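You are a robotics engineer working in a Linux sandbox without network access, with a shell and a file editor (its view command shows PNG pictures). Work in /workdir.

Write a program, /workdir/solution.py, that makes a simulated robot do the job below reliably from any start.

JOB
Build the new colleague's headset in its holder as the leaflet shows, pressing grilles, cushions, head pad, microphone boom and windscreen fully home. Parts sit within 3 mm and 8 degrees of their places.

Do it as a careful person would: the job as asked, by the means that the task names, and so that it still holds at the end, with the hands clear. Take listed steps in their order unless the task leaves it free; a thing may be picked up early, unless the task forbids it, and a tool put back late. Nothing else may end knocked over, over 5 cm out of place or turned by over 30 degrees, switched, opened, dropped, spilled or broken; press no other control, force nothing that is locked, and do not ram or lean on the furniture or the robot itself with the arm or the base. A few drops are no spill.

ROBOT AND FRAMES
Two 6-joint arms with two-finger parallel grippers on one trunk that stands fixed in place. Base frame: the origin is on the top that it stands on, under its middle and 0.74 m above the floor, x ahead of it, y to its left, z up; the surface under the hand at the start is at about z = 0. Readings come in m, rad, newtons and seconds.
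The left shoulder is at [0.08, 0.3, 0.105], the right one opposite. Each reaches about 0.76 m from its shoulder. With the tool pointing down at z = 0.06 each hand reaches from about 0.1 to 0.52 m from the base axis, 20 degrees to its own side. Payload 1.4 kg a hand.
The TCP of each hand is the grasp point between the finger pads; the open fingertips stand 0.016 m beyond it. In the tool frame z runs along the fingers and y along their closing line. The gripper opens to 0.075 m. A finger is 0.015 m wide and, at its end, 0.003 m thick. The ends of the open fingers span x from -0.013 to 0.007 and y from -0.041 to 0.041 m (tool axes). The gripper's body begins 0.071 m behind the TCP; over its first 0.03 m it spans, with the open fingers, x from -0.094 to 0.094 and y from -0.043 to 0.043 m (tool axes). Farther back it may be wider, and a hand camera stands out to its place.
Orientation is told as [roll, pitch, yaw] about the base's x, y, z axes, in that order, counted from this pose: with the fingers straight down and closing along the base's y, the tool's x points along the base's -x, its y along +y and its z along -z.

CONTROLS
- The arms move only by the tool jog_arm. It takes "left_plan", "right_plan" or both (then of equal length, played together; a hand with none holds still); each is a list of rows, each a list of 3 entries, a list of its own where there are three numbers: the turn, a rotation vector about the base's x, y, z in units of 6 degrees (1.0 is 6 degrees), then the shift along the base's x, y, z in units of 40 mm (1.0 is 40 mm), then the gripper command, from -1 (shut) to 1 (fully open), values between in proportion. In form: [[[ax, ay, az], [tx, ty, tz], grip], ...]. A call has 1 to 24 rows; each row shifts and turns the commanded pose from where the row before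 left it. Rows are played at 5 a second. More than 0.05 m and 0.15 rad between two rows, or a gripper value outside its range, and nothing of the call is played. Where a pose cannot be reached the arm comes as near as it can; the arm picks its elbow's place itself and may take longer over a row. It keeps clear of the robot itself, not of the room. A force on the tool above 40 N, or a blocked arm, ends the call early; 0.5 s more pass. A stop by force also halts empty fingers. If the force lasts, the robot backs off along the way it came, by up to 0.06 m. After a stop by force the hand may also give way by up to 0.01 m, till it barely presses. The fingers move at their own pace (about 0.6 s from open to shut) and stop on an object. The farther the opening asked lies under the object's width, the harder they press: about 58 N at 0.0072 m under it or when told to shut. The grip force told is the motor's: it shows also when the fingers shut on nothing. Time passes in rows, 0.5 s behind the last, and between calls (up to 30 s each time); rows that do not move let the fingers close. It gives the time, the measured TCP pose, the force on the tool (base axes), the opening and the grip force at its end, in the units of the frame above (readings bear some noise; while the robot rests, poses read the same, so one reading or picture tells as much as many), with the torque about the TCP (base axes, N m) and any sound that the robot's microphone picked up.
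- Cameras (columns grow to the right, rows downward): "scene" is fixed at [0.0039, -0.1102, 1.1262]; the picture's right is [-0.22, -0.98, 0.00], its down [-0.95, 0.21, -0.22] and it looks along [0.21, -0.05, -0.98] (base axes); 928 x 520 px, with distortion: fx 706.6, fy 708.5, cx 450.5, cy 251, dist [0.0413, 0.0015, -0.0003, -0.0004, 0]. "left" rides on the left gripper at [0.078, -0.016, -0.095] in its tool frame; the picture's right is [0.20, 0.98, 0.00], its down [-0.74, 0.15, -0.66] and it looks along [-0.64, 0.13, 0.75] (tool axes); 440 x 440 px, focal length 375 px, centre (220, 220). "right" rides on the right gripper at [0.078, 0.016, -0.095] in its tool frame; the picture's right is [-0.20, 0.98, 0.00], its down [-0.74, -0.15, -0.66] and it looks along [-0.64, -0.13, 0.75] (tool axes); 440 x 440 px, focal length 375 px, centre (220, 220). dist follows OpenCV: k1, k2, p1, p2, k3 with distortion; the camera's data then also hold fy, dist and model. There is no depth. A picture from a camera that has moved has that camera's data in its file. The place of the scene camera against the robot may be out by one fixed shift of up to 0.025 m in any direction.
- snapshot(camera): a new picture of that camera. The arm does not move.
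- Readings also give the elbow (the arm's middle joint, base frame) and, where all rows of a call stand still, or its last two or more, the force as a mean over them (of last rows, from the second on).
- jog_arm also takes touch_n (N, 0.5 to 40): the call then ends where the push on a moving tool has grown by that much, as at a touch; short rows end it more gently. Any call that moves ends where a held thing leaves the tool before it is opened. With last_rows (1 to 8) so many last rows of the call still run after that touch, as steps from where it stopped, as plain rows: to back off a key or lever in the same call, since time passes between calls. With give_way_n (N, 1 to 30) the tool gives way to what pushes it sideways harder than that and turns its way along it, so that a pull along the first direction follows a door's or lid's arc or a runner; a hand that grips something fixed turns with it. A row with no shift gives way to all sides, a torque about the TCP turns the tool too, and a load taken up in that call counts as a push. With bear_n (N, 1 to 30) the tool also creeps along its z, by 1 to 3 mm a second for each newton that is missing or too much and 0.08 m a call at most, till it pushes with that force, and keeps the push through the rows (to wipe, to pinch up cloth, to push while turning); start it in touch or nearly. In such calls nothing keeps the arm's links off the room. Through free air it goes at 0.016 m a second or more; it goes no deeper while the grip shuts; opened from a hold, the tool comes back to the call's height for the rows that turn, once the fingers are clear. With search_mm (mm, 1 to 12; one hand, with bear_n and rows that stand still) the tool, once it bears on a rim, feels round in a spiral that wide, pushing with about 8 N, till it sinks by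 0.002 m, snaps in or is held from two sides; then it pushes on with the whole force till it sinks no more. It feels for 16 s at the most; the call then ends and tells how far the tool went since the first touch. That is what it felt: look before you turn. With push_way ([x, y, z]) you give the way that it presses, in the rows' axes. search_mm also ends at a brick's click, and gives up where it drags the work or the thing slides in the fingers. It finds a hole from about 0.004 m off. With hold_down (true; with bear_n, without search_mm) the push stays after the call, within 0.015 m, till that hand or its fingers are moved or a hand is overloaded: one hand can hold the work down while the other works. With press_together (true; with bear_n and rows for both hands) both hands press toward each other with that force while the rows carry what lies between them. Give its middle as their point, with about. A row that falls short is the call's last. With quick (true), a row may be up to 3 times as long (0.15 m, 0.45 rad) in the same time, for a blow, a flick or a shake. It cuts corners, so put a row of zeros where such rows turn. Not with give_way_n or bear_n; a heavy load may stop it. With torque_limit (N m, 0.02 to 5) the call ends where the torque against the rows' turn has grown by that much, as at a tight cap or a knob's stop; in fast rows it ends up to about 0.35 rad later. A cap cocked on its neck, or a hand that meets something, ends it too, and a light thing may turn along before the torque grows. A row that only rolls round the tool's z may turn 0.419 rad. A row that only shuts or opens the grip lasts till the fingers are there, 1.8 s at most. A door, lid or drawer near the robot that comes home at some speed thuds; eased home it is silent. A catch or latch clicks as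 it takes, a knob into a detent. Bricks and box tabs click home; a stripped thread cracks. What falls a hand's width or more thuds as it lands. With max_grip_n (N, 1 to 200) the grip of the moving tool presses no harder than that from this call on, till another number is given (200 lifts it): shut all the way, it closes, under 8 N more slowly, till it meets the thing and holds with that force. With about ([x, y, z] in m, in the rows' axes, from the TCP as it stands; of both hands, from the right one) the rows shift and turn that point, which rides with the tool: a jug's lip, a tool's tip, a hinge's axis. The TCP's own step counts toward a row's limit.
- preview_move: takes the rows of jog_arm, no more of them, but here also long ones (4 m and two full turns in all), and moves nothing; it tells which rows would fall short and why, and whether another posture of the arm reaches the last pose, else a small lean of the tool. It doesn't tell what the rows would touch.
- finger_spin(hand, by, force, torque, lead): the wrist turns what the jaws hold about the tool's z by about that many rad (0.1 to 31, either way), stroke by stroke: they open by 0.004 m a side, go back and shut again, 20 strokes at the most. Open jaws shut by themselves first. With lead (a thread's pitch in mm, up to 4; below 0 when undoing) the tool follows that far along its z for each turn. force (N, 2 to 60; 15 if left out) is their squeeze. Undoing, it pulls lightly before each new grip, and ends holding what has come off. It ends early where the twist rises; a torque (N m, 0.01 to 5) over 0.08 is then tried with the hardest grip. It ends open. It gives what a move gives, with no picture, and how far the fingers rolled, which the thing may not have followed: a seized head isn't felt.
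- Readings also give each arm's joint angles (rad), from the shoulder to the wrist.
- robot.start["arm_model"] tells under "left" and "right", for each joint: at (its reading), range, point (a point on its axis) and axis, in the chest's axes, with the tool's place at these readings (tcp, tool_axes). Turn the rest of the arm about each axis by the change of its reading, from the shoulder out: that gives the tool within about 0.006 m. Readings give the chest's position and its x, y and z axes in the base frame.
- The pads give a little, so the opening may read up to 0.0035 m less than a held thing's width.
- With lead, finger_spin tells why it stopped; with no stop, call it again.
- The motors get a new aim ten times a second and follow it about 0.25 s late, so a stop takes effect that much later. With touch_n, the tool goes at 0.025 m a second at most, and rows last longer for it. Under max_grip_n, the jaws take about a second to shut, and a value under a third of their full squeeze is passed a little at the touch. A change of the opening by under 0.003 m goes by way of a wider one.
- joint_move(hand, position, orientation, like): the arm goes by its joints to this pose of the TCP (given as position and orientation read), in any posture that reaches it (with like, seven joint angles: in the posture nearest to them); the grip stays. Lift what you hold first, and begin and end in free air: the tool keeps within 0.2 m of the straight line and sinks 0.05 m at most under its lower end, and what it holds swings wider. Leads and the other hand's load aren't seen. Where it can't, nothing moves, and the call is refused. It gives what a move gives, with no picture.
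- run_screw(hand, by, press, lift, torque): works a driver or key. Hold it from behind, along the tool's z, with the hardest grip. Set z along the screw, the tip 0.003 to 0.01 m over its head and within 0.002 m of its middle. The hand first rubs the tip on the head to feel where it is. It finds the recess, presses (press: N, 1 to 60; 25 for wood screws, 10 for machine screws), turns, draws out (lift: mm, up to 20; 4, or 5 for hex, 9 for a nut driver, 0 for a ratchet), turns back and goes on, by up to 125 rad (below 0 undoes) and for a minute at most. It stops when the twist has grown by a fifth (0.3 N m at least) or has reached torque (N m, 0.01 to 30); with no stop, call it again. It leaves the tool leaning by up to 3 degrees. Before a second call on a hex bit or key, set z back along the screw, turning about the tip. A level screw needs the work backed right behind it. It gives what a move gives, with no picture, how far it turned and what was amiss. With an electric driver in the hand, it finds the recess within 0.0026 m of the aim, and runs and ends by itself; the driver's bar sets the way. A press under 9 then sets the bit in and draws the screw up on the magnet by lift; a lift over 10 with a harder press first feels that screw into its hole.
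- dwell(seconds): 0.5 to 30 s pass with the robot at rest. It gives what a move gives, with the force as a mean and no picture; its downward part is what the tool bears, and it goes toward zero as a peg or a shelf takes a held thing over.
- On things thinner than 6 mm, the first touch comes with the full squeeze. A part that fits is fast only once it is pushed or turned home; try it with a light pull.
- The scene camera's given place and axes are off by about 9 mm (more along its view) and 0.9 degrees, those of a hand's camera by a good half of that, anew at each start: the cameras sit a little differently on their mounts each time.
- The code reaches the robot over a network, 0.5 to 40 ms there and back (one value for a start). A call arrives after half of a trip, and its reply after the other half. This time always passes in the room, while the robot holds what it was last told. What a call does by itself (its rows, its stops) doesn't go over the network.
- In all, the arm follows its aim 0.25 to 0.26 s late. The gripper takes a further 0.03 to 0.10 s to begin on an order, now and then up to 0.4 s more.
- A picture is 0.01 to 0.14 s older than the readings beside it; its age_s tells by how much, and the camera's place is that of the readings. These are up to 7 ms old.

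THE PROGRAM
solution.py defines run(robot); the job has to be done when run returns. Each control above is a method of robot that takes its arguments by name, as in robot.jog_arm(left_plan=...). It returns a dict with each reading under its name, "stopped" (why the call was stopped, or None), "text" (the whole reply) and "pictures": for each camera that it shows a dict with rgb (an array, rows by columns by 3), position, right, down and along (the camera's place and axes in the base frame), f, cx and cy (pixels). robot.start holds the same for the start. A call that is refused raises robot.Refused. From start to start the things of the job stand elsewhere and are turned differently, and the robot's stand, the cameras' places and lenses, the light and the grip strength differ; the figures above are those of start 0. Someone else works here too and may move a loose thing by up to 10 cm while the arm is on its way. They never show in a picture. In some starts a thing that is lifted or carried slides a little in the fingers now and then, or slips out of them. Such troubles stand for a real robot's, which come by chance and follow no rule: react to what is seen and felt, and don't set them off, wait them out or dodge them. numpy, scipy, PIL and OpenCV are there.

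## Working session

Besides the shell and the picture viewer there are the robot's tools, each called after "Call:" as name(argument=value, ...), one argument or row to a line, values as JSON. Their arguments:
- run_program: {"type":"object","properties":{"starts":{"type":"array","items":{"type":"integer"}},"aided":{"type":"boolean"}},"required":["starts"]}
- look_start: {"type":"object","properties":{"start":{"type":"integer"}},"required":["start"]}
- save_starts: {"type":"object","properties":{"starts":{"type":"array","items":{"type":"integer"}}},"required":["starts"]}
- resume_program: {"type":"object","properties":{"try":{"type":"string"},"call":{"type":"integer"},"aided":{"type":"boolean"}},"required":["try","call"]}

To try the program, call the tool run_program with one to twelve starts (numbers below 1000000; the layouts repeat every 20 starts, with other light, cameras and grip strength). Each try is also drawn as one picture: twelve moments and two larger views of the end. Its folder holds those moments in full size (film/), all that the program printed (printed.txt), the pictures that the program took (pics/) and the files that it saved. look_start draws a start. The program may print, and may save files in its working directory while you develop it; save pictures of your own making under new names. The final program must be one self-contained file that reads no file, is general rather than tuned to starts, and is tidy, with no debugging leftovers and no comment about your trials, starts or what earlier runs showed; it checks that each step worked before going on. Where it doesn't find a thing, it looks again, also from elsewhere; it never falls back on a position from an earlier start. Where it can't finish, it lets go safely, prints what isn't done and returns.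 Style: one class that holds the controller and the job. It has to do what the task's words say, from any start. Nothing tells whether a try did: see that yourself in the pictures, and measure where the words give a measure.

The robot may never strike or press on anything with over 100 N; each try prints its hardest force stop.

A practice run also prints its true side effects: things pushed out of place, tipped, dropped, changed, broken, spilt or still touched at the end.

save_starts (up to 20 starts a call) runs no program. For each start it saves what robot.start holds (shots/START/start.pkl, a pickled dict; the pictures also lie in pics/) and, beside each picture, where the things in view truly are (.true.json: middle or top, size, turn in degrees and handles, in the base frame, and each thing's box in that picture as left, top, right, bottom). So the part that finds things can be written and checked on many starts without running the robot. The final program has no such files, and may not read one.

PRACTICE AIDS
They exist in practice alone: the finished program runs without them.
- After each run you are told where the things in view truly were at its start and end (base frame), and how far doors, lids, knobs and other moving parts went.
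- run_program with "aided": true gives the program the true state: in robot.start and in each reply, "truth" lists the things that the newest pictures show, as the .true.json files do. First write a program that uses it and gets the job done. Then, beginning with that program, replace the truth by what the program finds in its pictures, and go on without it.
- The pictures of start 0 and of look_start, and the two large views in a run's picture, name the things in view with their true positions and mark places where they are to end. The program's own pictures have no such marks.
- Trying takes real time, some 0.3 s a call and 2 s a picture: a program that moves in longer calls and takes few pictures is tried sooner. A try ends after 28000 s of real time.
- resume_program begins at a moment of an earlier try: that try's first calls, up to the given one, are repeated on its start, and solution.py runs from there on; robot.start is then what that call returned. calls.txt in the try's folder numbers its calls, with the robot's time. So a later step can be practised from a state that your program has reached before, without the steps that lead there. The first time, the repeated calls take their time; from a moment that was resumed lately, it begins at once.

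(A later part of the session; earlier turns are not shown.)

```bash
cd /workdir && ls && wc -l src/*.py
```

```text
__pycache__
aims.py
ba.py
ba0.py
ba_band.py
ba_views.py
dev.py
devrun.py
devview.py
exp.py
explib.py
finger.pkl
fitfinger.py
fitholder.py
fitparts.py
headset.py
holder.pkl
kin.py
lastpics.py
mk.sh
parts.pkl
pics
pics.py
poses0.pkl
rectv.py
rep.py
replay.py
runs
shim.py
shots
solution.py
src
start0
survtest.py
t.py
tools.py
v
vis.py
  118 src/1_geometry.py
  240 src/2_shapes.py
  230 src/3_pictures.py
  300 src/4_control.py
  154 src/5_seeing.py
  179 src/6_handling.py
   73 src/7_building.py
    4 src/9_run.py
 1298 total
```

```bash
cd /workdir && cat src/1_geometry.py src/2_shapes.py
```

```text
"""Builds the headset in its holder, step by step as the leaflet shows."""
from types import SimpleNamespace as Record

import cv2
import numpy as np
from scipy.sparse.csgraph import dijkstra
from scipy.spatial.transform import Rotation

MM = 1e-3
DEG = np.pi / 180
UP = np.array([0.0, 0.0, 1.0])
DOWN = np.diag([-1.0, 1.0, -1.0, 1.0])


# ---------------------------------------------------------------- poses (4 x 4, also stacked)

def pose(p=(0, 0, 0), R=np.eye(3)):
    p = np.asarray(p, float)
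    T = np.zeros(np.broadcast_shapes(p.shape[:-1], R.shape[:-2]) + (4, 4))
    T[..., :3, :3], T[..., :3, 3], T[..., 3, 3] = R, p, 1
    return T


def turn(vector):
    vector = np.array(vector, float)
    return Rotation.from_rotvec(vector.reshape(-1, 3)).as_matrix().reshape(vector.shape + (3,))


def spun(axis, angles):
    return pose(R=turn(np.multiply.outer(angles, np.eye(3)[axis])))


def flat(x, y, yaw=0.0, z=0.0):
    return pose(np.stack(np.broadcast_arrays(x, y, z), -1)) @ spun(2, yaw)


def heading(T):
    return np.arctan2(T[..., 1, 0], T[..., 0, 0])


def inverse(T):
    R = np.swapaxes(T[..., :3, :3], -1, -2)
    return pose(-(R @ T[..., :3, 3:])[..., 0], R)


def carry(T, points):
    return np.asarray(points, float) @ np.swapaxes(T[..., :3, :3], -1, -2) + T[..., None, :3, 3]


def shifted(T, way):
    return pose(T[..., :3, 3] + way, T[..., :3, :3])


def nudge(T, step):
    """T shifted by step[:3] and turned about its own origin by step[3:], in the outer axes."""
    return pose(T[..., :3, 3] + step[..., :3], turn(step[..., 3:]) @ T[..., :3, :3])


def step_between(A, B):
    R = B[..., :3, :3] @ np.swapaxes(A[..., :3, :3], -1, -2)
    vector = Rotation.from_matrix(R.reshape(-1, 3, 3)).as_rotvec().reshape(R.shape[:-1])
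    return np.concatenate([B[..., :3, 3] - A[..., :3, 3], vector], -1)


def distance(A, B):
    return np.linalg.norm(A[..., :3, 3] - B[..., :3, 3], axis=-1)


def spread(shift, angle):
    """The covariance of a nudge with these deviations along and about the three axes."""
    return np.diag(np.square(np.r_[np.broadcast_to(shift, 3), np.broadcast_to(angle, 3)]))


# ---------------------------------------------------------------- kinematics

JOINTS = [0, 1, 3, 4, 5, 6]
SHOULDER_OFFSET, WRIST_OFFSET, WRIST = 0.02, 0.0739, (-0.0441, 0.0, -0.1663)


def arm_model(given, chest):
    axis = np.array(given["axis"])[JOINTS]
    return Record(at=np.array(given["at"])[JOINTS], limits=np.array(given["range"])[JOINTS],
                  point=np.array(given["point"])[JOINTS] + chest, axis=axis / np.linalg.norm(axis, axis=1)[:, None],
                  tool=pose(np.add(given["tcp"], chest), Rotation.from_matrix(given["tool_axes"]).as_matrix().T))


def forward(model, q):
    """The tool's pose, a point on each joint's axis and the Jacobian at these joint angles."""
    R, t, points, axes = np.eye(3), np.zeros(np.shape(q)[:-1] + (3,)), [], []
    for point, axis, angle in zip(model.point, model.axis, np.moveaxis(q - model.at, -1, 0)):
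        K = np.cross(np.eye(3), axis)
        points.append(R @ point + t)
        R = R @ (np.eye(3) + np.multiply.outer(np.sin(angle), K) + np.multiply.outer(1 - np.cos(angle), K @ K))
        axes.append(R @ axis)
        t = points[-1] - R @ point
    tool, points, axes = pose(t, R) @ model.tool, np.stack(points, -2), np.stack(axes, -2)
    jacobian = np.concatenate([np.cross(axes, tool[..., None, :3, 3] - points), axes], -1)
    return Record(tool=tool, points=points, axes=axes, jacobian=np.swapaxes(jacobian, -1, -2))


def backward(model, T, offsets=0.0):
    """Joint readings for tool poses, and how far they stay from the joints' limits (below 0: out of reach)."""
    upper, fore = np.diff(model.point[1:4], axis=0)
    crook = model.at[1] + model.at[2] - np.arctan2(np.hypot(*fore[:2]), fore[2])
    upper, fore = np.linalg.norm(upper), np.linalg.norm(fore)
    mirror = np.diag([1, np.sign(model.axis[0, 2]), 1, 1])
    T = mirror @ shifted(T, -np.r_[model.point[0, :2], model.point[1, 2]]) @ mirror
    x, y, z = np.moveaxis(carry(T, [WRIST])[..., 0, :], -1, 0)
    yaw = np.arctan2(y, x)
    R = spun(2, -yaw) @ T
    pitch = np.arctan2(R[..., 0, 2], R[..., 2, 2]) % (2 * np.pi)
    r, z = np.hypot(x, y) - SHOULDER_OFFSET - WRIST_OFFSET * np.sin(pitch), z - WRIST_OFFSET * np.cos(pitch)
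    bend = np.arccos(np.clip((r * r + z * z - upper ** 2 - fore ** 2) / (2 * upper * fore), -1, 1))
    shoulder = np.arctan2(r, z) - np.arctan2(fore * np.sin(bend), upper + fore * np.cos(bend))
    q = np.stack([yaw, shoulder, bend + crook, pitch - shoulder - bend - crook,
                  np.arccos(np.clip(R[..., 1, 2], -1, 1)), np.arctan2(R[..., 1, 0], R[..., 1, 1])], -1) - offsets
    room = np.minimum(q - model.limits[:, 0], model.limits[:, 1] - q).min(-1)
    return q, np.minimum(room, (bend - 0.2) / 2)


# ---------------------------------------------------------------- shapes (given in mm)

# A tone is the mix of log red, green and blue that is higher inside a piece than around it.
TONES = {"dark": (-.4, -.4, -.4), "light": (.4, .4, .4), "warm": (2, 0, -2), "green": (-1, 2, -1),
         "blue": (-1.5, 0, 1.5), "red": (1.5, -1.5, 0), "orange": (1, 0, -1), "any": (0, 0, 0)}


def piece(points, tone, layer, facing=None):
    """A convex piece. Pieces of one layer merge, a higher layer hides a lower one. With facing
    (a direction and a cosine) it shows only from that side."""
    return Record(points=np.asarray(points, float) * MM, tone=tone, layer=layer, facing=facing)


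def placed(shape, T, lift=0):
    return [Record(points=carry(T, p.points), tone=p.tone, layer=p.layer + lift,
                   facing=p.facing and (T[:3, :3] @ p.facing[0], p.facing[1])) for p in shape]


def box(xs, ys, zs):
    return np.array([(x, y, z) for x in xs for y in ys for z in zs], float)


def rounded_box(xs, ys, zs, radius):
    sides = box(*[(-1, 1)] * 3)
    ways = box(*[(0, 1)] * 3)[1:]
    return np.vstack([box(xs, ys, zs) + sides * radius * (way / np.linalg.norm(way) - 1) for way in ways])


def lathe(profile, centre=(0, 0, 0), axis=2, sides=48):
    """The rings (radius, height) of a round body."""
    a = np.arange(sides) * 2 * np.pi / sides
    rings = [np.c_[r * np.cos(a), r * np.sin(a), np.full(sides, h)] for r, h in profile]
    return np.roll(np.vstack(rings), axis - 2, axis=1) + centre


def ring(radius, z=0, centre=(0, 0, 0), count=12):
    return lathe([(radius, z)], centre, sides=count)


def finger_shape(opening):
    tip = [(6, .1, 16), (-6, .1, 16), (6.2, 2.9, 16), (-6, 2, 16)]
    mid = [(7.2, 0, -11), (6.4, 7.6, -11), (-28.5, .7, -11), (-28.5, 3, -11)]
    top = [(10, 1, -38), (6.9, 18.5, -38), (-52.5, 2.7, -38), (-52.5, 10, -38)]
    root = [(14, 0, -52), (14, 21, -52), (-90, 0, -52), (-90, 10, -52)]
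    return [piece((np.array(points) + (0, opening / 2 / MM, 0)) * (1, side, 1), tone, 1)
            for side in (-1, 1) for points, tone in ((tip + mid, "dark"), (mid + top, "dark"), (top + root, None))]


# The holder's frame has its origin on the table midway between the cups; x points to the band's top.
CUP = 50
BAND = np.array([(35.4, 58.2), (53.9, 69), (78.1, 77), (103.4, 80.1), (117.4, 78), (131.9, 70.8),
                 (144.3, 58.2), (150.9, 43.8), (152.7, 30.3)])
BAND = np.r_[BAND, BAND[::-1] * (1, -1)]
PLATE_SHAPE = [piece(rounded_box((-35.7, 169.3), (-99.8, 99.8), (0, 30), 2.5), "warm", 1)]


def frame_shape():
    """The headset's band and the socket for the boom."""
    shape = [piece(box((-46.6, -25), (CUP - 7.5, CUP + 7.5), (31.1, 43.5)), "dark", 2),
             piece(lathe([(3, -46.6)], (0, CUP, 37), axis=0, sides=24), "light", 3, ((-1, 0, 0), 0.2))]
    for a, b in zip(BAND, BAND[1:]):
        across = (b - a)[::-1] * (1, -1) * 2.3 / np.linalg.norm(b - a)
        shape.append(piece([(*(p + k * across), z) for p in (a, b) for k in (-1, 1) for z in (30.4, 51.4)], "dark", 2))
    return shape


def cup_shape(side, depth):
    """A cup; depth counts the parts in it, which hide more and more of it."""
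    shape = [piece(lathe([(28.8, 30), (28.8, 44.3)]), "dark", 2), piece(lathe([(25.5, 44), (25.5, 50)]), "dark", 2)]
    if depth < 3:
        shape += [piece(lathe([(25.5, 50)]), "light", 3), piece(lathe([(22.3, 50)]), "dark", 4)]
        for T in spun(2, np.arange(45, 360, 90) * DEG):
            shape += [piece(carry(T, box((18.4, 22.6), (-2.6, 2.6), (50,))), "light", 7),
                      piece(carry(T, box((15.9, 18.4), (-2.6, 2.6), (46,))), "light", 6)]
    if depth < 2:
        x, y = (8.4, 12.4) if side > 0 else (6.9, 12.9)
        for k in (-1, 1):
            shape += [piece(box((k * x, k * (x + 3)), (-8, 8), (36.9,)), "light", 5, ((.3 * k, 0, .95), 0.8)),
                      piece(box((-5, 5), (k * y, k * (y + 3)), (36.9,)), "light", 5, ((0, .3 * k, .95), 0.8))]
        shape.append(piece(ring(3, 34.2, count=16), "green" if side > 0 else "blue", 5, (UP, 0.7)))
    return placed(shape, pose((0, side * CUP * MM, 0)))


def grille_shape():
    holes = np.vstack([ring(4.71 * k, 0, count=max(6 * k, 1)) for k in range(4)])
    return [piece(lathe([(25.6, 0), (25.5, 8.5), (23.7, 10)]), "any", 1)] + [
        piece(ring(1.24, 10, hole, 10), "dark", 2, (UP, 0.2)) for hole in holes]


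def line(xs, y, z):
    return box(np.linspace(*xs, 6), np.atleast_1d(y), (z,))


HOLDER_MARKS = [("pale", box((60, 90, 120), (-35, 0, 35), (30,))),
                ("dark", np.r_[ring(22, 46, (0, CUP, 0), 8), ring(22, 46, (0, -CUP, 0), 8)]),
                ("thing", line((-25, 155), (-90, 90), 30)), ("pale", box((-25, -10, 5, 20), (-8, 8), (30,))),
                ("near dark", np.c_[BAND, np.full(len(BAND), 42)]),
                ("not thing", np.r_[line((-25, 155), (-125, 125), 0), box((-65,), (-80, -40, 0, 80), (0,))])]

# The leaflet's frame has its origin at the middle of its lower edge; x points behind it.
LEAFLET_FACE = spun(1, 30 * DEG)
LEAFLET_SHAPE = [piece(carry(LEAFLET_FACE, box((0, 2), (-210, 210), (0, 305))), "any", 1)]
LEAFLET_MARKS = [(colour, carry(LEAFLET_FACE, box((0,), ys, zs))) for colour, ys, zs in (
    ("pale", np.linspace(-150, 150, 6), (20, 45, 100, 200)), ("pale", (-195,), (15, 40, 70, 110, 170, 240)),
    ("pale", (195,), (15, 40, 70, 110, 170, 240)), ("not pale", (-228, 228), (10, 30, 60, 100, 150)))]
LEAFLET_MARKS.append(("table", box((-18,), (-200, -175, -150, -125, 125, 150, 175, 200), (0,))))


PADS = np.array([0, 0, 0.012])
TILTS = np.radians([0, 8, -8, 16, -16, 24, -24, 31])


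def part_kind(name, size, shape, marks, pinch, width, yaws=(0,), spins=(0,), sides=(0,), lying=False):
    """A kind of part. Its frame lies at the middle of its foot, or on its axis (x) where it lies on its side.
    marks: the colours that give it away; pinch: where the fingers' ends take it; width: how wide it is there;
    yaws: the turns that look different; spins: the turns about its axis that change nothing;
    sides: the turns of the hand from which it may be taken."""
    size = np.array(size) * MM
    raised = np.outer(4 * np.cos(TILTS) + 6 * abs(np.sin(TILTS)) - 4, UP)
    grips = pose((pinch + raised) * MM) @ spun(2, np.radians(sides))[:, None] @ spun(1, -TILTS) @ DOWN @ pose(-PADS)
    return Record(name=name, size=size, shape=shape, marks=marks, grips=grips.reshape(-1, 4, 4), width=width * MM,
                  wide=min(width + 22, 75) * MM, ajar=(width + 7) * MM,
                  yaws=np.radians(yaws), spins=spun(0 if lying else 2, np.radians(spins)), lying=lying,
                  round=size[0] == size[1], rest=size[2] / 2 * lying, nose=size * (lying / 2, 0, 0),
                  middle=pose((0, 0, size[2] / 2 * (not lying))))


ANY_TURN, HALF_TURN, ANY_ROLL = range(0, 360, 10), (0, 180), range(-50, 51, 10)
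BOARD = part_kind(
    "radio board", (24, 16, 11),
    [piece(box((-12, 12), (-8, 8), (0, 1.7)), "green", 1), piece(box((-7.5, 7.5), (-6, 6), (1.7, 11)), "green", 1),
     piece(box((-7.5, 7.5), (-6, 6), (11,)), "light", 2)],
    [("green", ring(4, 8)), ("table", ring(24))], (-2, 0, 8.5), 12, range(0, 180, 20), HALF_TURN)
BATTERY = part_kind(
    "battery", (25, 13, 11), [piece(rounded_box((-12.5, 12.5), (-6.5, 6.5), (0, 11), 1.5), "blue", 1)],
    [("blue", ring(4, 7)), ("table", ring(24))], (-2, 0, 8.5), 13, range(0, 180, 20), HALF_TURN)
SPEAKER = part_kind(
    "speaker", (36, 36, 11),
    [piece(lathe([(18, .9), (18, 9.3), (17.5, 11)]), "any", 1), piece(ring(15.6, 11.2, count=48), "orange", 2)],
    [("orange", np.r_[ring(6, 11), ring(12, 11)]), ("not orange", ring(20, 11)), ("table", ring(31))],
    (0, 0, 8.5), 36, spins=ANY_TURN)
GRILLE = part_kind(
    "grille", (51, 51, 10), grille_shape(),
    [("grey", ring(20, 10)), ("table", ring(37)), ("thing", ring(8, 10)), ("not orange", ring(8, 10))],
    (0, 0, 7), 51, range(0, 60, 15), ANY_TURN)
CUSHION = part_kind(
    "cushion", (58, 58, 26), [piece(lathe([(28.7, 0), (29, 4), (29, 18), (28.3, 22), (25.7, 25), (22, 26)]), "dark", 1)],
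    [("dark", ring(22, 20)), ("table", ring(47)), ("not dark", ring(36))], (0, 0, 11), 58, spins=ANY_TURN)
PAD = part_kind(
    "head pad", (52, 23, 24),
    [piece(box((-25.2, 25.2), (-.5, 11.5), (21.5, 24)), "any", 2), piece(box((-25.2, 25.2), (8.4, 11.5), (1, 24)), "any", 2),
     piece(rounded_box((-26, 26), (-11.5, 2.6), (0, 23.6), 3.6), "red", 2)],
    [("red", line((-20, 20), -6, 22)), ("not red", line((-20, 20), 6, 24)), ("thing", line((-20, 20), 6, 24)),
     ("table", np.r_[line((-24, 24), (-30, 30), 0), box((-42, 42), (-8, 8), (0,))])], (0, 0, 12), 23, ANY_TURN, sides=HALF_TURN)
BOOM = part_kind(
    "microphone boom", (129, 12, 12),
    [piece(lathe([(1.7, 50.4), (1.7, 61), (0.6, 64.5)], axis=0, sides=16), "any", 1),
     piece(lathe([(3.6, 22.3), (6, 26.6), (6, 50.4)], axis=0, sides=24), "dark", 2),
     piece(lathe([(2.6, -41), (2.6, 22.3)], axis=0, sides=16), "any", 1),
     piece(lathe([(4.1, -64.5), (5.5, -62), (5.5, -44.2), (3.1, -41)], axis=0, sides=24), "any", 2)],
    [("dark", line((29, 47), 0, 0)), ("table", line((-60, 50), (-17, 17), -3)), ("near thing", line((-60, 10), 0, 0)),
     ("not dark", line((-60, -44), 0, 2)), ("table", box((-78, 76), (-4, 4), (-3,)))],
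    (34, 0, 0), 12, range(0, 360, 5), ANY_ROLL, HALF_TURN, lying=True)
WINDSCREEN = part_kind(
    "windscreen", (30, 23, 23),
    [piece(lathe([(3.2, -15), (6.8, -13), (9.4, -10), (10.8, -6), (11.2, -1), (10.8, 5), (10.5, 10), (8.8, 14.2)],
                 axis=0, sides=32), "orange", 1),
     piece(lathe([(6, 14.2)], axis=0, sides=24), "dark", 2, ((1, 0, 0), 0.25))],
    [("orange", ring(6, 2)), ("not orange", ring(20)), ("table", ring(29, -8))],
    (0, 0, -2), 22.5, range(0, 360, 30), ANY_ROLL, HALF_TURN, lying=True)
KINDS = (BOARD, BATTERY, SPEAKER, GRILLE, CUSHION, PAD, BOOM, WINDSCREEN)


def step(kind, x, y, z, stroke, yaw=0, way=-UP, snaps=True):
    """A part's seat in the holder's frame, the length (mm) and way of its insertion, and the most force (N) for it."""
    return Record(kind=kind, seat=flat(x * MM, y * MM, yaw * DEG, z * MM), stroke=stroke * MM, way=np.array(way, float),
                  snaps=snaps, force=21 if snaps else 6)


STEPS = [step(BOARD, 0, CUP, 34, 3, 90, snaps=False), step(BATTERY, 0, -CUP, 34, 3, 90, snaps=False),
         *[step(SPEAKER, 0, y, 46, 4, snaps=False) for y in (CUP, -CUP)],
         *[step(GRILLE, 0, y, 50, 7) for y in (CUP, -CUP)],
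         *[step(CUSHION, 0, y, 44.3, 16) for y in (CUP, -CUP)],
         step(PAD, 147.2, 0, 30, 21.5, -90),
         step(BOOM, -97, CUP, 37, 14, way=(1, 0, 0)),
         step(WINDSCREEN, -158, CUP, 37, 19, way=(1, 0, 0))]


# ---------------------------------------------------------------- room taken by things

def solid(T, size, rounding=0.0):
    """A box around T whose upright edges are rounded."""
    return Record(back=inverse(T), half=np.array(size) / 2 - (rounding, rounding, 0), rounding=rounding)


def part_solid(kind, T):
    return solid(T @ kind.middle, kind.size, kind.size[0] / 2 * kind.round)


def gaps(solids, points):
    """The distance of each point from the nearest solid."""
    least = np.full(points.shape[:-1], 1.0)
    for s in solids:
        x, y, z = np.moveaxis(abs(points @ s.back[:3, :3].T + s.back[:3, 3]) - s.half, -1, 0)
        side = np.hypot(np.maximum(x, 0), np.maximum(y, 0)) + np.minimum(np.maximum(x, y), 0) - s.rounding
        least = np.minimum(least, np.hypot(np.maximum(side, 0), np.maximum(z, 0)) + np.minimum(np.maximum(side, z), 0))
    return least


def hand_balls(side, opening):
    """Balls (x, y, z, radius) in the tool's frame: those of the fingers, and those of the rest of the hand."""
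    finger = np.array([(4.5, 1.5, 14.5, 1.5), (-4.5, 1.5, 14.5, 1.5), (4, 2.7, 3, 2.8), (-6, 2, 3, 2), (-15, 1.5, 3, 1.5),
                       (3, 3.8, -11, 3.8), (-12, 3, -11, 3), (-26, 1.7, -11, 1.7), (2, 6.5, -26, 6.5), (-18, 4, -26, 4.5),
                       (-37, 4, -26, 3), (0, 10, -45, 10), (-28, 8, -45, 8), (-54, 6, -45, 6)]) * MM + (0, opening / 2, 0, 0)
    body = [(x, y, -78, 22) for x in (-78, -44, -10) for y in (-24, 24)]
    body += [(78, 16 * side, -95, 27), (35, 8 * side, -112, 14), (-44, 0, -120, 40), (-44, 0, -165, 40)]
    return np.r_[finger, finger * (1, -1, 1, 1)], np.array(body) * MM


def link_balls(points):
    """Balls along an arm's links, from the foot to the wrist, given the points on its joints' axes."""
    centres = [points[..., a, :] * (1 - t) + points[..., a + 1, :] * t
               for a, ts in ((0, (-0.7, 0)), (1, (0, 0.2, 0.4, 0.6, 0.8)), (2, (0, 0.25, 0.5, 0.75)), (3, (0, 1))) for t in ts]
    return np.stack(centres, -2), np.array([42, 48, 52, 35, 35, 35, 40, 50, 45, 42, 42, 45, 42]) * MM


def arm_balls(model, side, q):
    """Centres and radii of the balls that make up a whole arm, the fingers as one."""
    state, body = forward(model, q), np.r_[hand_balls(side, 0)[1], [(-0.015, 0, -0.025, 0.05)]]
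    links, radii = link_balls(state.points)
    return np.r_[links, carry(state.tool, body[:, :3])], np.r_[radii, body[:, 3]]


def part_balls(kind):
    radius = kind.size[1:].min() / 2
    spans = [np.linspace(-1, 1, int(np.ceil(half / radius))) * (half - radius) for half in kind.size / 2]
    centres = carry(kind.middle, box(*spans))
    return np.c_[centres, np.full(len(centres), radius)]
```

```bash
cd /workdir && cat src/3_pictures.py
```

```text
# ---------------------------------------------------------------- pictures

def view_of(picture):
    axes = Rotation.from_matrix(np.c_[picture["right"], picture["down"], picture["along"]]).as_matrix()
    rgb = picture["rgb"].astype(np.float32)
    return Record(rgb=rgb, f=np.array([picture["f"], picture.get("fy", picture["f"])]),
                  centre=np.array([picture["cx"], picture["cy"]]) - 0.5, k=picture.get("dist", [0])[0],
                  camera=pose(picture["position"], axes), hidden=np.zeros(rgb.shape[:2], bool), colours=None)


def pixels(view, points):
    """Pixels of points given in the camera's frame."""
    u = points[..., :2] / np.maximum(points[..., 2:], 0.01)
    return u * (1 + view.k * np.minimum((u * u).sum(-1, keepdims=True), 1)) * view.f + view.centre


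def grown(mask, by):
    return cv2.dilate(mask.astype(np.uint8), np.ones((2 * by + 1,) * 2, np.uint8)) > 0


def paint(view, shape, T):
    """Per pixel the highest layer of a shape that stands at T in the camera's frame."""
    image = np.zeros(view.hidden.shape, np.uint8)
    for p in sorted(shape, key=lambda p: p.layer):
        seen = carry(T, p.points)
        if seen[:, 2].max() > 0.01:
            uv = np.clip(pixels(view, seen), -3000, 3000)
            cv2.fillConvexPoly(image, cv2.convexHull(np.int32(np.round(uv * 16))), int(p.layer), shift=4)
    return image


def colours(view):
    """Masks of the colours in a picture, judged against the bluish table around each pixel."""
    if view.colours is None:
        r, g, b = np.log(cv2.GaussianBlur(view.rgb, (0, 0), 0.7) + 6).transpose(2, 0, 1)
        mix = np.dstack([r - b, g - (r + b) / 2, (r + g + b) / 3])
        some = mix[::4, ::4][mix[::4, ::4, 2] >= min(3.9, mix[::4, ::4, 2].max())]
        table = np.median(some[some[:, 0] <= np.percentile(some[:, 0], 15)], 0)
        small = cv2.resize(mix - table, None, fx=0.25, fy=0.25, interpolation=cv2.INTER_AREA).astype(np.float32)
        around = np.zeros_like(small)
        for tolerance in (0.12, 0.07, 0.07, 0.07):
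            weight = (abs(small - around) < (tolerance, 0.07, 0.7)).all(2).astype(np.float32)
            near, far = ([cv2.GaussianBlur(v, (0, 0), blur) for v in (small * weight[..., None], weight)] for blur in (4, 15))
            around = (near[0] + 0.05 * far[0]) / (near[1] + 0.05 * far[1] + 1e-5)[..., None]
        warm, green, light = (mix - table - cv2.resize(around, mix.shape[1::-1])).transpose(2, 0, 1)
        masks = {"table": (abs(warm) < 0.11) & (abs(green) < 0.08) & (light > -0.7),
                 "green": green > 0.15, "blue": warm < -0.2, "dark": light < -0.4,
                 "orange": (warm > 0.65) & (green > -0.12 - 0.1 * warm), "red": (warm > 0.5) & (green < -0.12 - 0.1 * warm),
                 "grey": (warm > 0.11) & (warm < 0.55) & (abs(green) < 0.12) & (abs(light + 0.1) < 0.5),
                 "pale": (warm > 0.15) & (warm < 0.75) & (abs(green) < 0.12) & (light > -0.55)}
        masks["thing"] = ~masks["table"]
        view.colours = {**masks, **{"not " + k: ~v for k, v in masks.items()},
                        **{"near " + k: grown(masks[k], 1) for k in ("dark", "thing")}}
    return view.colours


def shows(view, colour, points):
    """For points in the base frame: 1 where the picture has this colour, 0 where not, NaN where it can't tell."""
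    seen = (points - view.camera[:3, 3]) @ view.camera[:3, :3]
    uv = np.round(pixels(view, seen)).astype(int)
    u, v = np.moveaxis(np.clip(uv, 0, np.array(view.hidden.shape[::-1]) - 1), -1, 0)
    blind = (u != uv[..., 0]) | (v != uv[..., 1]) | (seen[..., 2] < 0.03) | view.hidden[v, u]
    return np.where(blind, np.nan, colours(view)[colour][v, u])


def match(view, marks, places, least, unseen=0.5):
    """How well a picture shows marks at places (rows of x, y, z, yaw); what falls under least gets 0."""
    score, live = np.ones(len(places)), np.arange(len(places))
    for colour, points in marks:
        x, y, z, yaw = places[live].T[..., None]
        c, s, (px, py, pz) = np.cos(yaw), np.sin(yaw), points.T * MM
        seen = shows(view, colour, np.stack([x + c * px - s * py, y + s * px + c * py, z + pz], -1))
        share = np.nan_to_num(seen, nan=unseen).mean(1)
        score[live] *= np.nan_to_num(seen, nan=0.85).mean(1) ** 2 if colour == "table" else share
        live = live[score[live] >= least]
    return score * (score >= least)


def peaks(places, score, radius):
    """The separate best places, each as the mean of the nearly as good ones around it, with its score."""
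    places, score, found = places[score > 0], score[score > 0], []
    while len(score):
        best = score.argmax()
        off = places - places[best]
        off[:, 3] = (off[:, 3] + np.pi) % (2 * np.pi) - np.pi
        near = np.hypot(*off[:, :2].T) < radius
        x, y, z, yaw = places[best] + off[near & (score > 0.9 * score[best]) & (abs(off[:, 3]) < 0.4)].mean(0)
        found.append((flat(x, y, yaw, z), score[best]))
        places, score = places[~near], score[~near]
    return found


def spot(view, marks, cells, yaws, least, z=0.0):
    """The poses where a picture shows these marks. The first mark is looked for over the given cells."""
    colour, points = marks[0]
    key = points.mean(0) * MM
    cells = cells[shows(view, "thing" if len(yaws) == 1 else colour, cells + (z + key[2]) * UP + (
        points[0] * MM - key) * (len(yaws) == 1)) == 1]
    places = (cells[:, None] - carry(spun(2, yaws), [key * (1, 1, 0)])[:, 0] + z * UP).reshape(-1, 3)
    places = np.c_[places, np.tile(yaws, len(cells))]
    return peaks(places, match(view, marks, places, least), 0.035)


def spot_parts(view, kind, cells, least):
    long = kind.size[0] > 2 * kind.size[1]
    if long:
        cells = cells[np.nansum(shows(view, "table", cells[:, None] + ring(32, count=4) * MM), 1) >= 2]
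    return spot(view, kind.marks, cells, kind.yaws if long else np.zeros(1), least, kind.rest)


# ---------------------------------------------------------------- fitting outlines

def outline(view, shape, T):
    """Visible points on the outlines of a shape at T in the camera's frame, with their outward normals."""
    eye = inverse(T)[:3, 3]
    shape = [p for p in shape if p.facing is None or
             np.dot(p.facing[0], eye - p.points[0]) > p.facing[1] * np.linalg.norm(eye - p.points[0])]
    found = [np.zeros((0, 9))]
    for p in shape:
        seen = carry(T, p.points)
        if p.tone is None or seen[:, 2].min() < 0.015:
            continue
        uv = pixels(view, seen)
        a = cv2.convexHull(uv.astype(np.float32), returnPoints=False).ravel()
        b = np.roll(a, -1)
        run = uv[b] - uv[a]
        length = np.hypot(*run.T) + 1e-9
        ends = np.cumsum(length)
        s = np.arange(1.5, min(ends[-1], 4000), 3)
        k = np.searchsorted(ends, s)
        t = 1 - (ends[k] - s) / length[k]
        t = (t * seen[a[k], 2] / (t * seen[a[k], 2] + (1 - t) * seen[b[k], 2]))[:, None]
        found.append(np.c_[p.points[a[k]] * (1 - t) + p.points[b[k]] * t, run[k, ::-1] * (1, -1) / length[k, None],
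                           np.tile((*TONES[p.tone], p.layer), (len(k), 1))])
    found = np.vstack(found)
    uv = pixels(view, carry(T, found[:, :3]))
    inside = ((uv > 4) & (uv < np.array(view.hidden.shape[::-1]) - 5)).all(1)
    found, uv, layers = found[inside], uv[inside], paint(view, shape, T)
    inner, outer = (tuple(np.int32(np.round(uv + side * found[:, 3:5])).T[::-1]) for side in (-1, 2))
    found = found[(layers[inner] <= found[:, 8]) & (layers[outer] < found[:, 8]) & ~view.hidden[inner]]
    return Record(points=found[:, :3], normal=found[:, 3:5], tone=found[:, 5:8])


def nearest_edges(view, uv, edge, width):
    """For each outline point the offset along its normal to the likeliest edge in the picture, and its worth."""
    reach = int(np.clip(2.5 * width, 3, 30))
    s = np.arange(-2 * reach - 5, 2 * reach + 6) / 2
    across = (uv[:, None] + s[None, :, None] * edge.normal[:, None]).astype(np.float32)
    along = (edge.normal[:, None, ::-1] * (1, -1)).astype(np.float32)
    colour = sum(cv2.remap(view.rgb, across + k * along, None, cv2.INTER_LINEAR, borderMode=cv2.BORDER_REPLICATE)
                 for k in (-1, 0, 1)) / 3
    tone = np.einsum("nsc,nc->ns", np.log(colour + 10), edge.tone)
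    gate = np.where(edge.tone.any(1)[:, None], np.clip((tone[:, :-10] - tone[:, 10:]) / 0.2, 0, 1), 0.7)
    level = (colour[:, :-10] + colour[:, 10:]).mean(2) / 2 + 25
    slope, s = np.linalg.norm(colour[:, 6:-4] - colour[:, 4:-6], axis=2) / level, s[6:-6]
    left, mid, right = slope[:, :-2], slope[:, 1:-1], slope[:, 2:]
    worth = (mid >= left) * (mid > right) * gate[:, 1:-1] * mid ** 2 / (mid ** 2 + 0.12 ** 2)
    best = (worth * np.sqrt(mid) * np.exp(-0.5 * (s / width) ** 2)).argmax(1)
    left, mid, right, worth = (v[np.arange(len(best)), best] for v in (left, mid, right, worth))
    return s[best] + np.clip(0.25 * (right - left) / np.maximum(2 * mid - left - right, 1e-6), -.5, .5), worth


def fit(view, shape, guess, prior, start, widths):
    """Fits a shape's outline to a picture, in the camera's frame. prior is the covariance of a nudge of guess,
    widths are the rounds' search widths in pixels. Gives the pose, what the picture tells of it and the
    share of the outline that lies on edges."""
    T, stiffness = start, np.linalg.inv(prior)
    for width in widths:
        edge = outline(view, shape, T)
        if len(edge.points) < 12:
            return Record(pose=T, information=np.zeros((6, 6)), support=0.0, count=0, surprise=0.0)
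        lever = edge.points @ T[:3, :3].T
        seen = lever + T[:3, 3]
        across = edge.normal * view.f / seen[:, 2:]
        pull = np.c_[across, -(across * seen[:, :2]).sum(1) / seen[:, 2]]
        J = np.c_[pull, np.cross(lever, pull)]
        offset, worth = nearest_edges(view, pixels(view, seen), edge, width)
        away, step = step_between(guess, T), np.zeros(6)
        for scale in (width, 0.7 * width, 0.5 * width):
            weight = worth / (1 + ((offset - J @ step) / scale) ** 2) ** 2 / (2 + width ** 2)
            information = J.T @ (J * weight[:, None])
            step = np.linalg.solve(information + stiffness, J.T @ (weight * offset) - stiffness @ away)
        T = nudge(T, step)
    hit = worth * np.exp(-0.5 * ((offset - J @ step) / 0.8) ** 2)
    return Record(pose=T, information=information, support=hit.mean(), count=len(hit),
                  surprise=(away + step) @ stiffness @ (away + step))


def edge_doubt(view, shape, T):
    """The covariance that edges lying a little off give to the fitted pose of a shape near T."""
    points = carry(T, np.vstack([p.points for p in shape]))
    ray, radius = points.mean(0), np.linalg.norm(np.ptp(points, axis=0)) / 3
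    share = 0.3 * np.linalg.norm(ray) / view.f[0] / radius
    return spread(0.00015, share) + np.outer(*[np.r_[ray * share, 0, 0, 0]] * 2)


def best_fit(view, shape, guess, prior, starts, first_width):
    """The best fit from several starting poses."""
    widths = np.geomspace(max(first_width, 2), 1.3, 3 + int(first_width / 3))
    found = max((fit(view, shape, guess, prior, start, widths) for start in starts), key=lambda f: f.support)
    return fit(view, shape, guess, prior, found.pose, (1.2, 1.2))


def free_fit(view, shape, T, doubt, first_width):
    """Fits a shape near T in the base frame, where the covariance doubt is given too."""
    back = inverse(view.camera)
    axes = np.kron(np.eye(2), back[:3, :3])
    return best_fit(view, shape, back @ T, axes @ doubt @ axes.T, [back @ T], first_width)


def laid_flat(view, T, height):
    """A pose in the camera's frame as the level pose at this height that looks the same."""
    T, eye = view.camera @ T, view.camera[:3, 3]
    return flat(*(eye + (T[:3, 3] - eye) * (height - eye[2]) / (T[2, 3] - eye[2]))[:2], heading(T), height)


def fit_part(view, kind, T):
    """Fits a part that was spotted at T, whichever way it is turned. Its score also asks for table around it."""
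    width = 0.004 * view.f[0] / distance(view.camera, T)
    turns = [0] if kind.size[0] > 2 * kind.size[1] else kind.yaws
    found = max((free_fit(view, kind.shape, T @ spun(2, yaw), spread((0.006, 0.006, 0.004), (0.03, 0.03, 0.3)), width)
                 for yaw in turns), key=lambda f: f.support)
    body = paint(view, kind.shape, found.pose) > 0
    around = grown(body, 4) & ~grown(body, 2) & ~view.hidden
    found.score = found.support * colours(view)["table"][around].sum() / (around.sum() + 1) * found.count / (found.count + 20)
    found.shown = np.isfinite(shows(view, "table", carry(view.camera @ found.pose, part_balls(kind)[:, :3]))).mean()
    found.shown *= (body & ~view.hidden).sum() / (body.sum() + 1)
    return found
```

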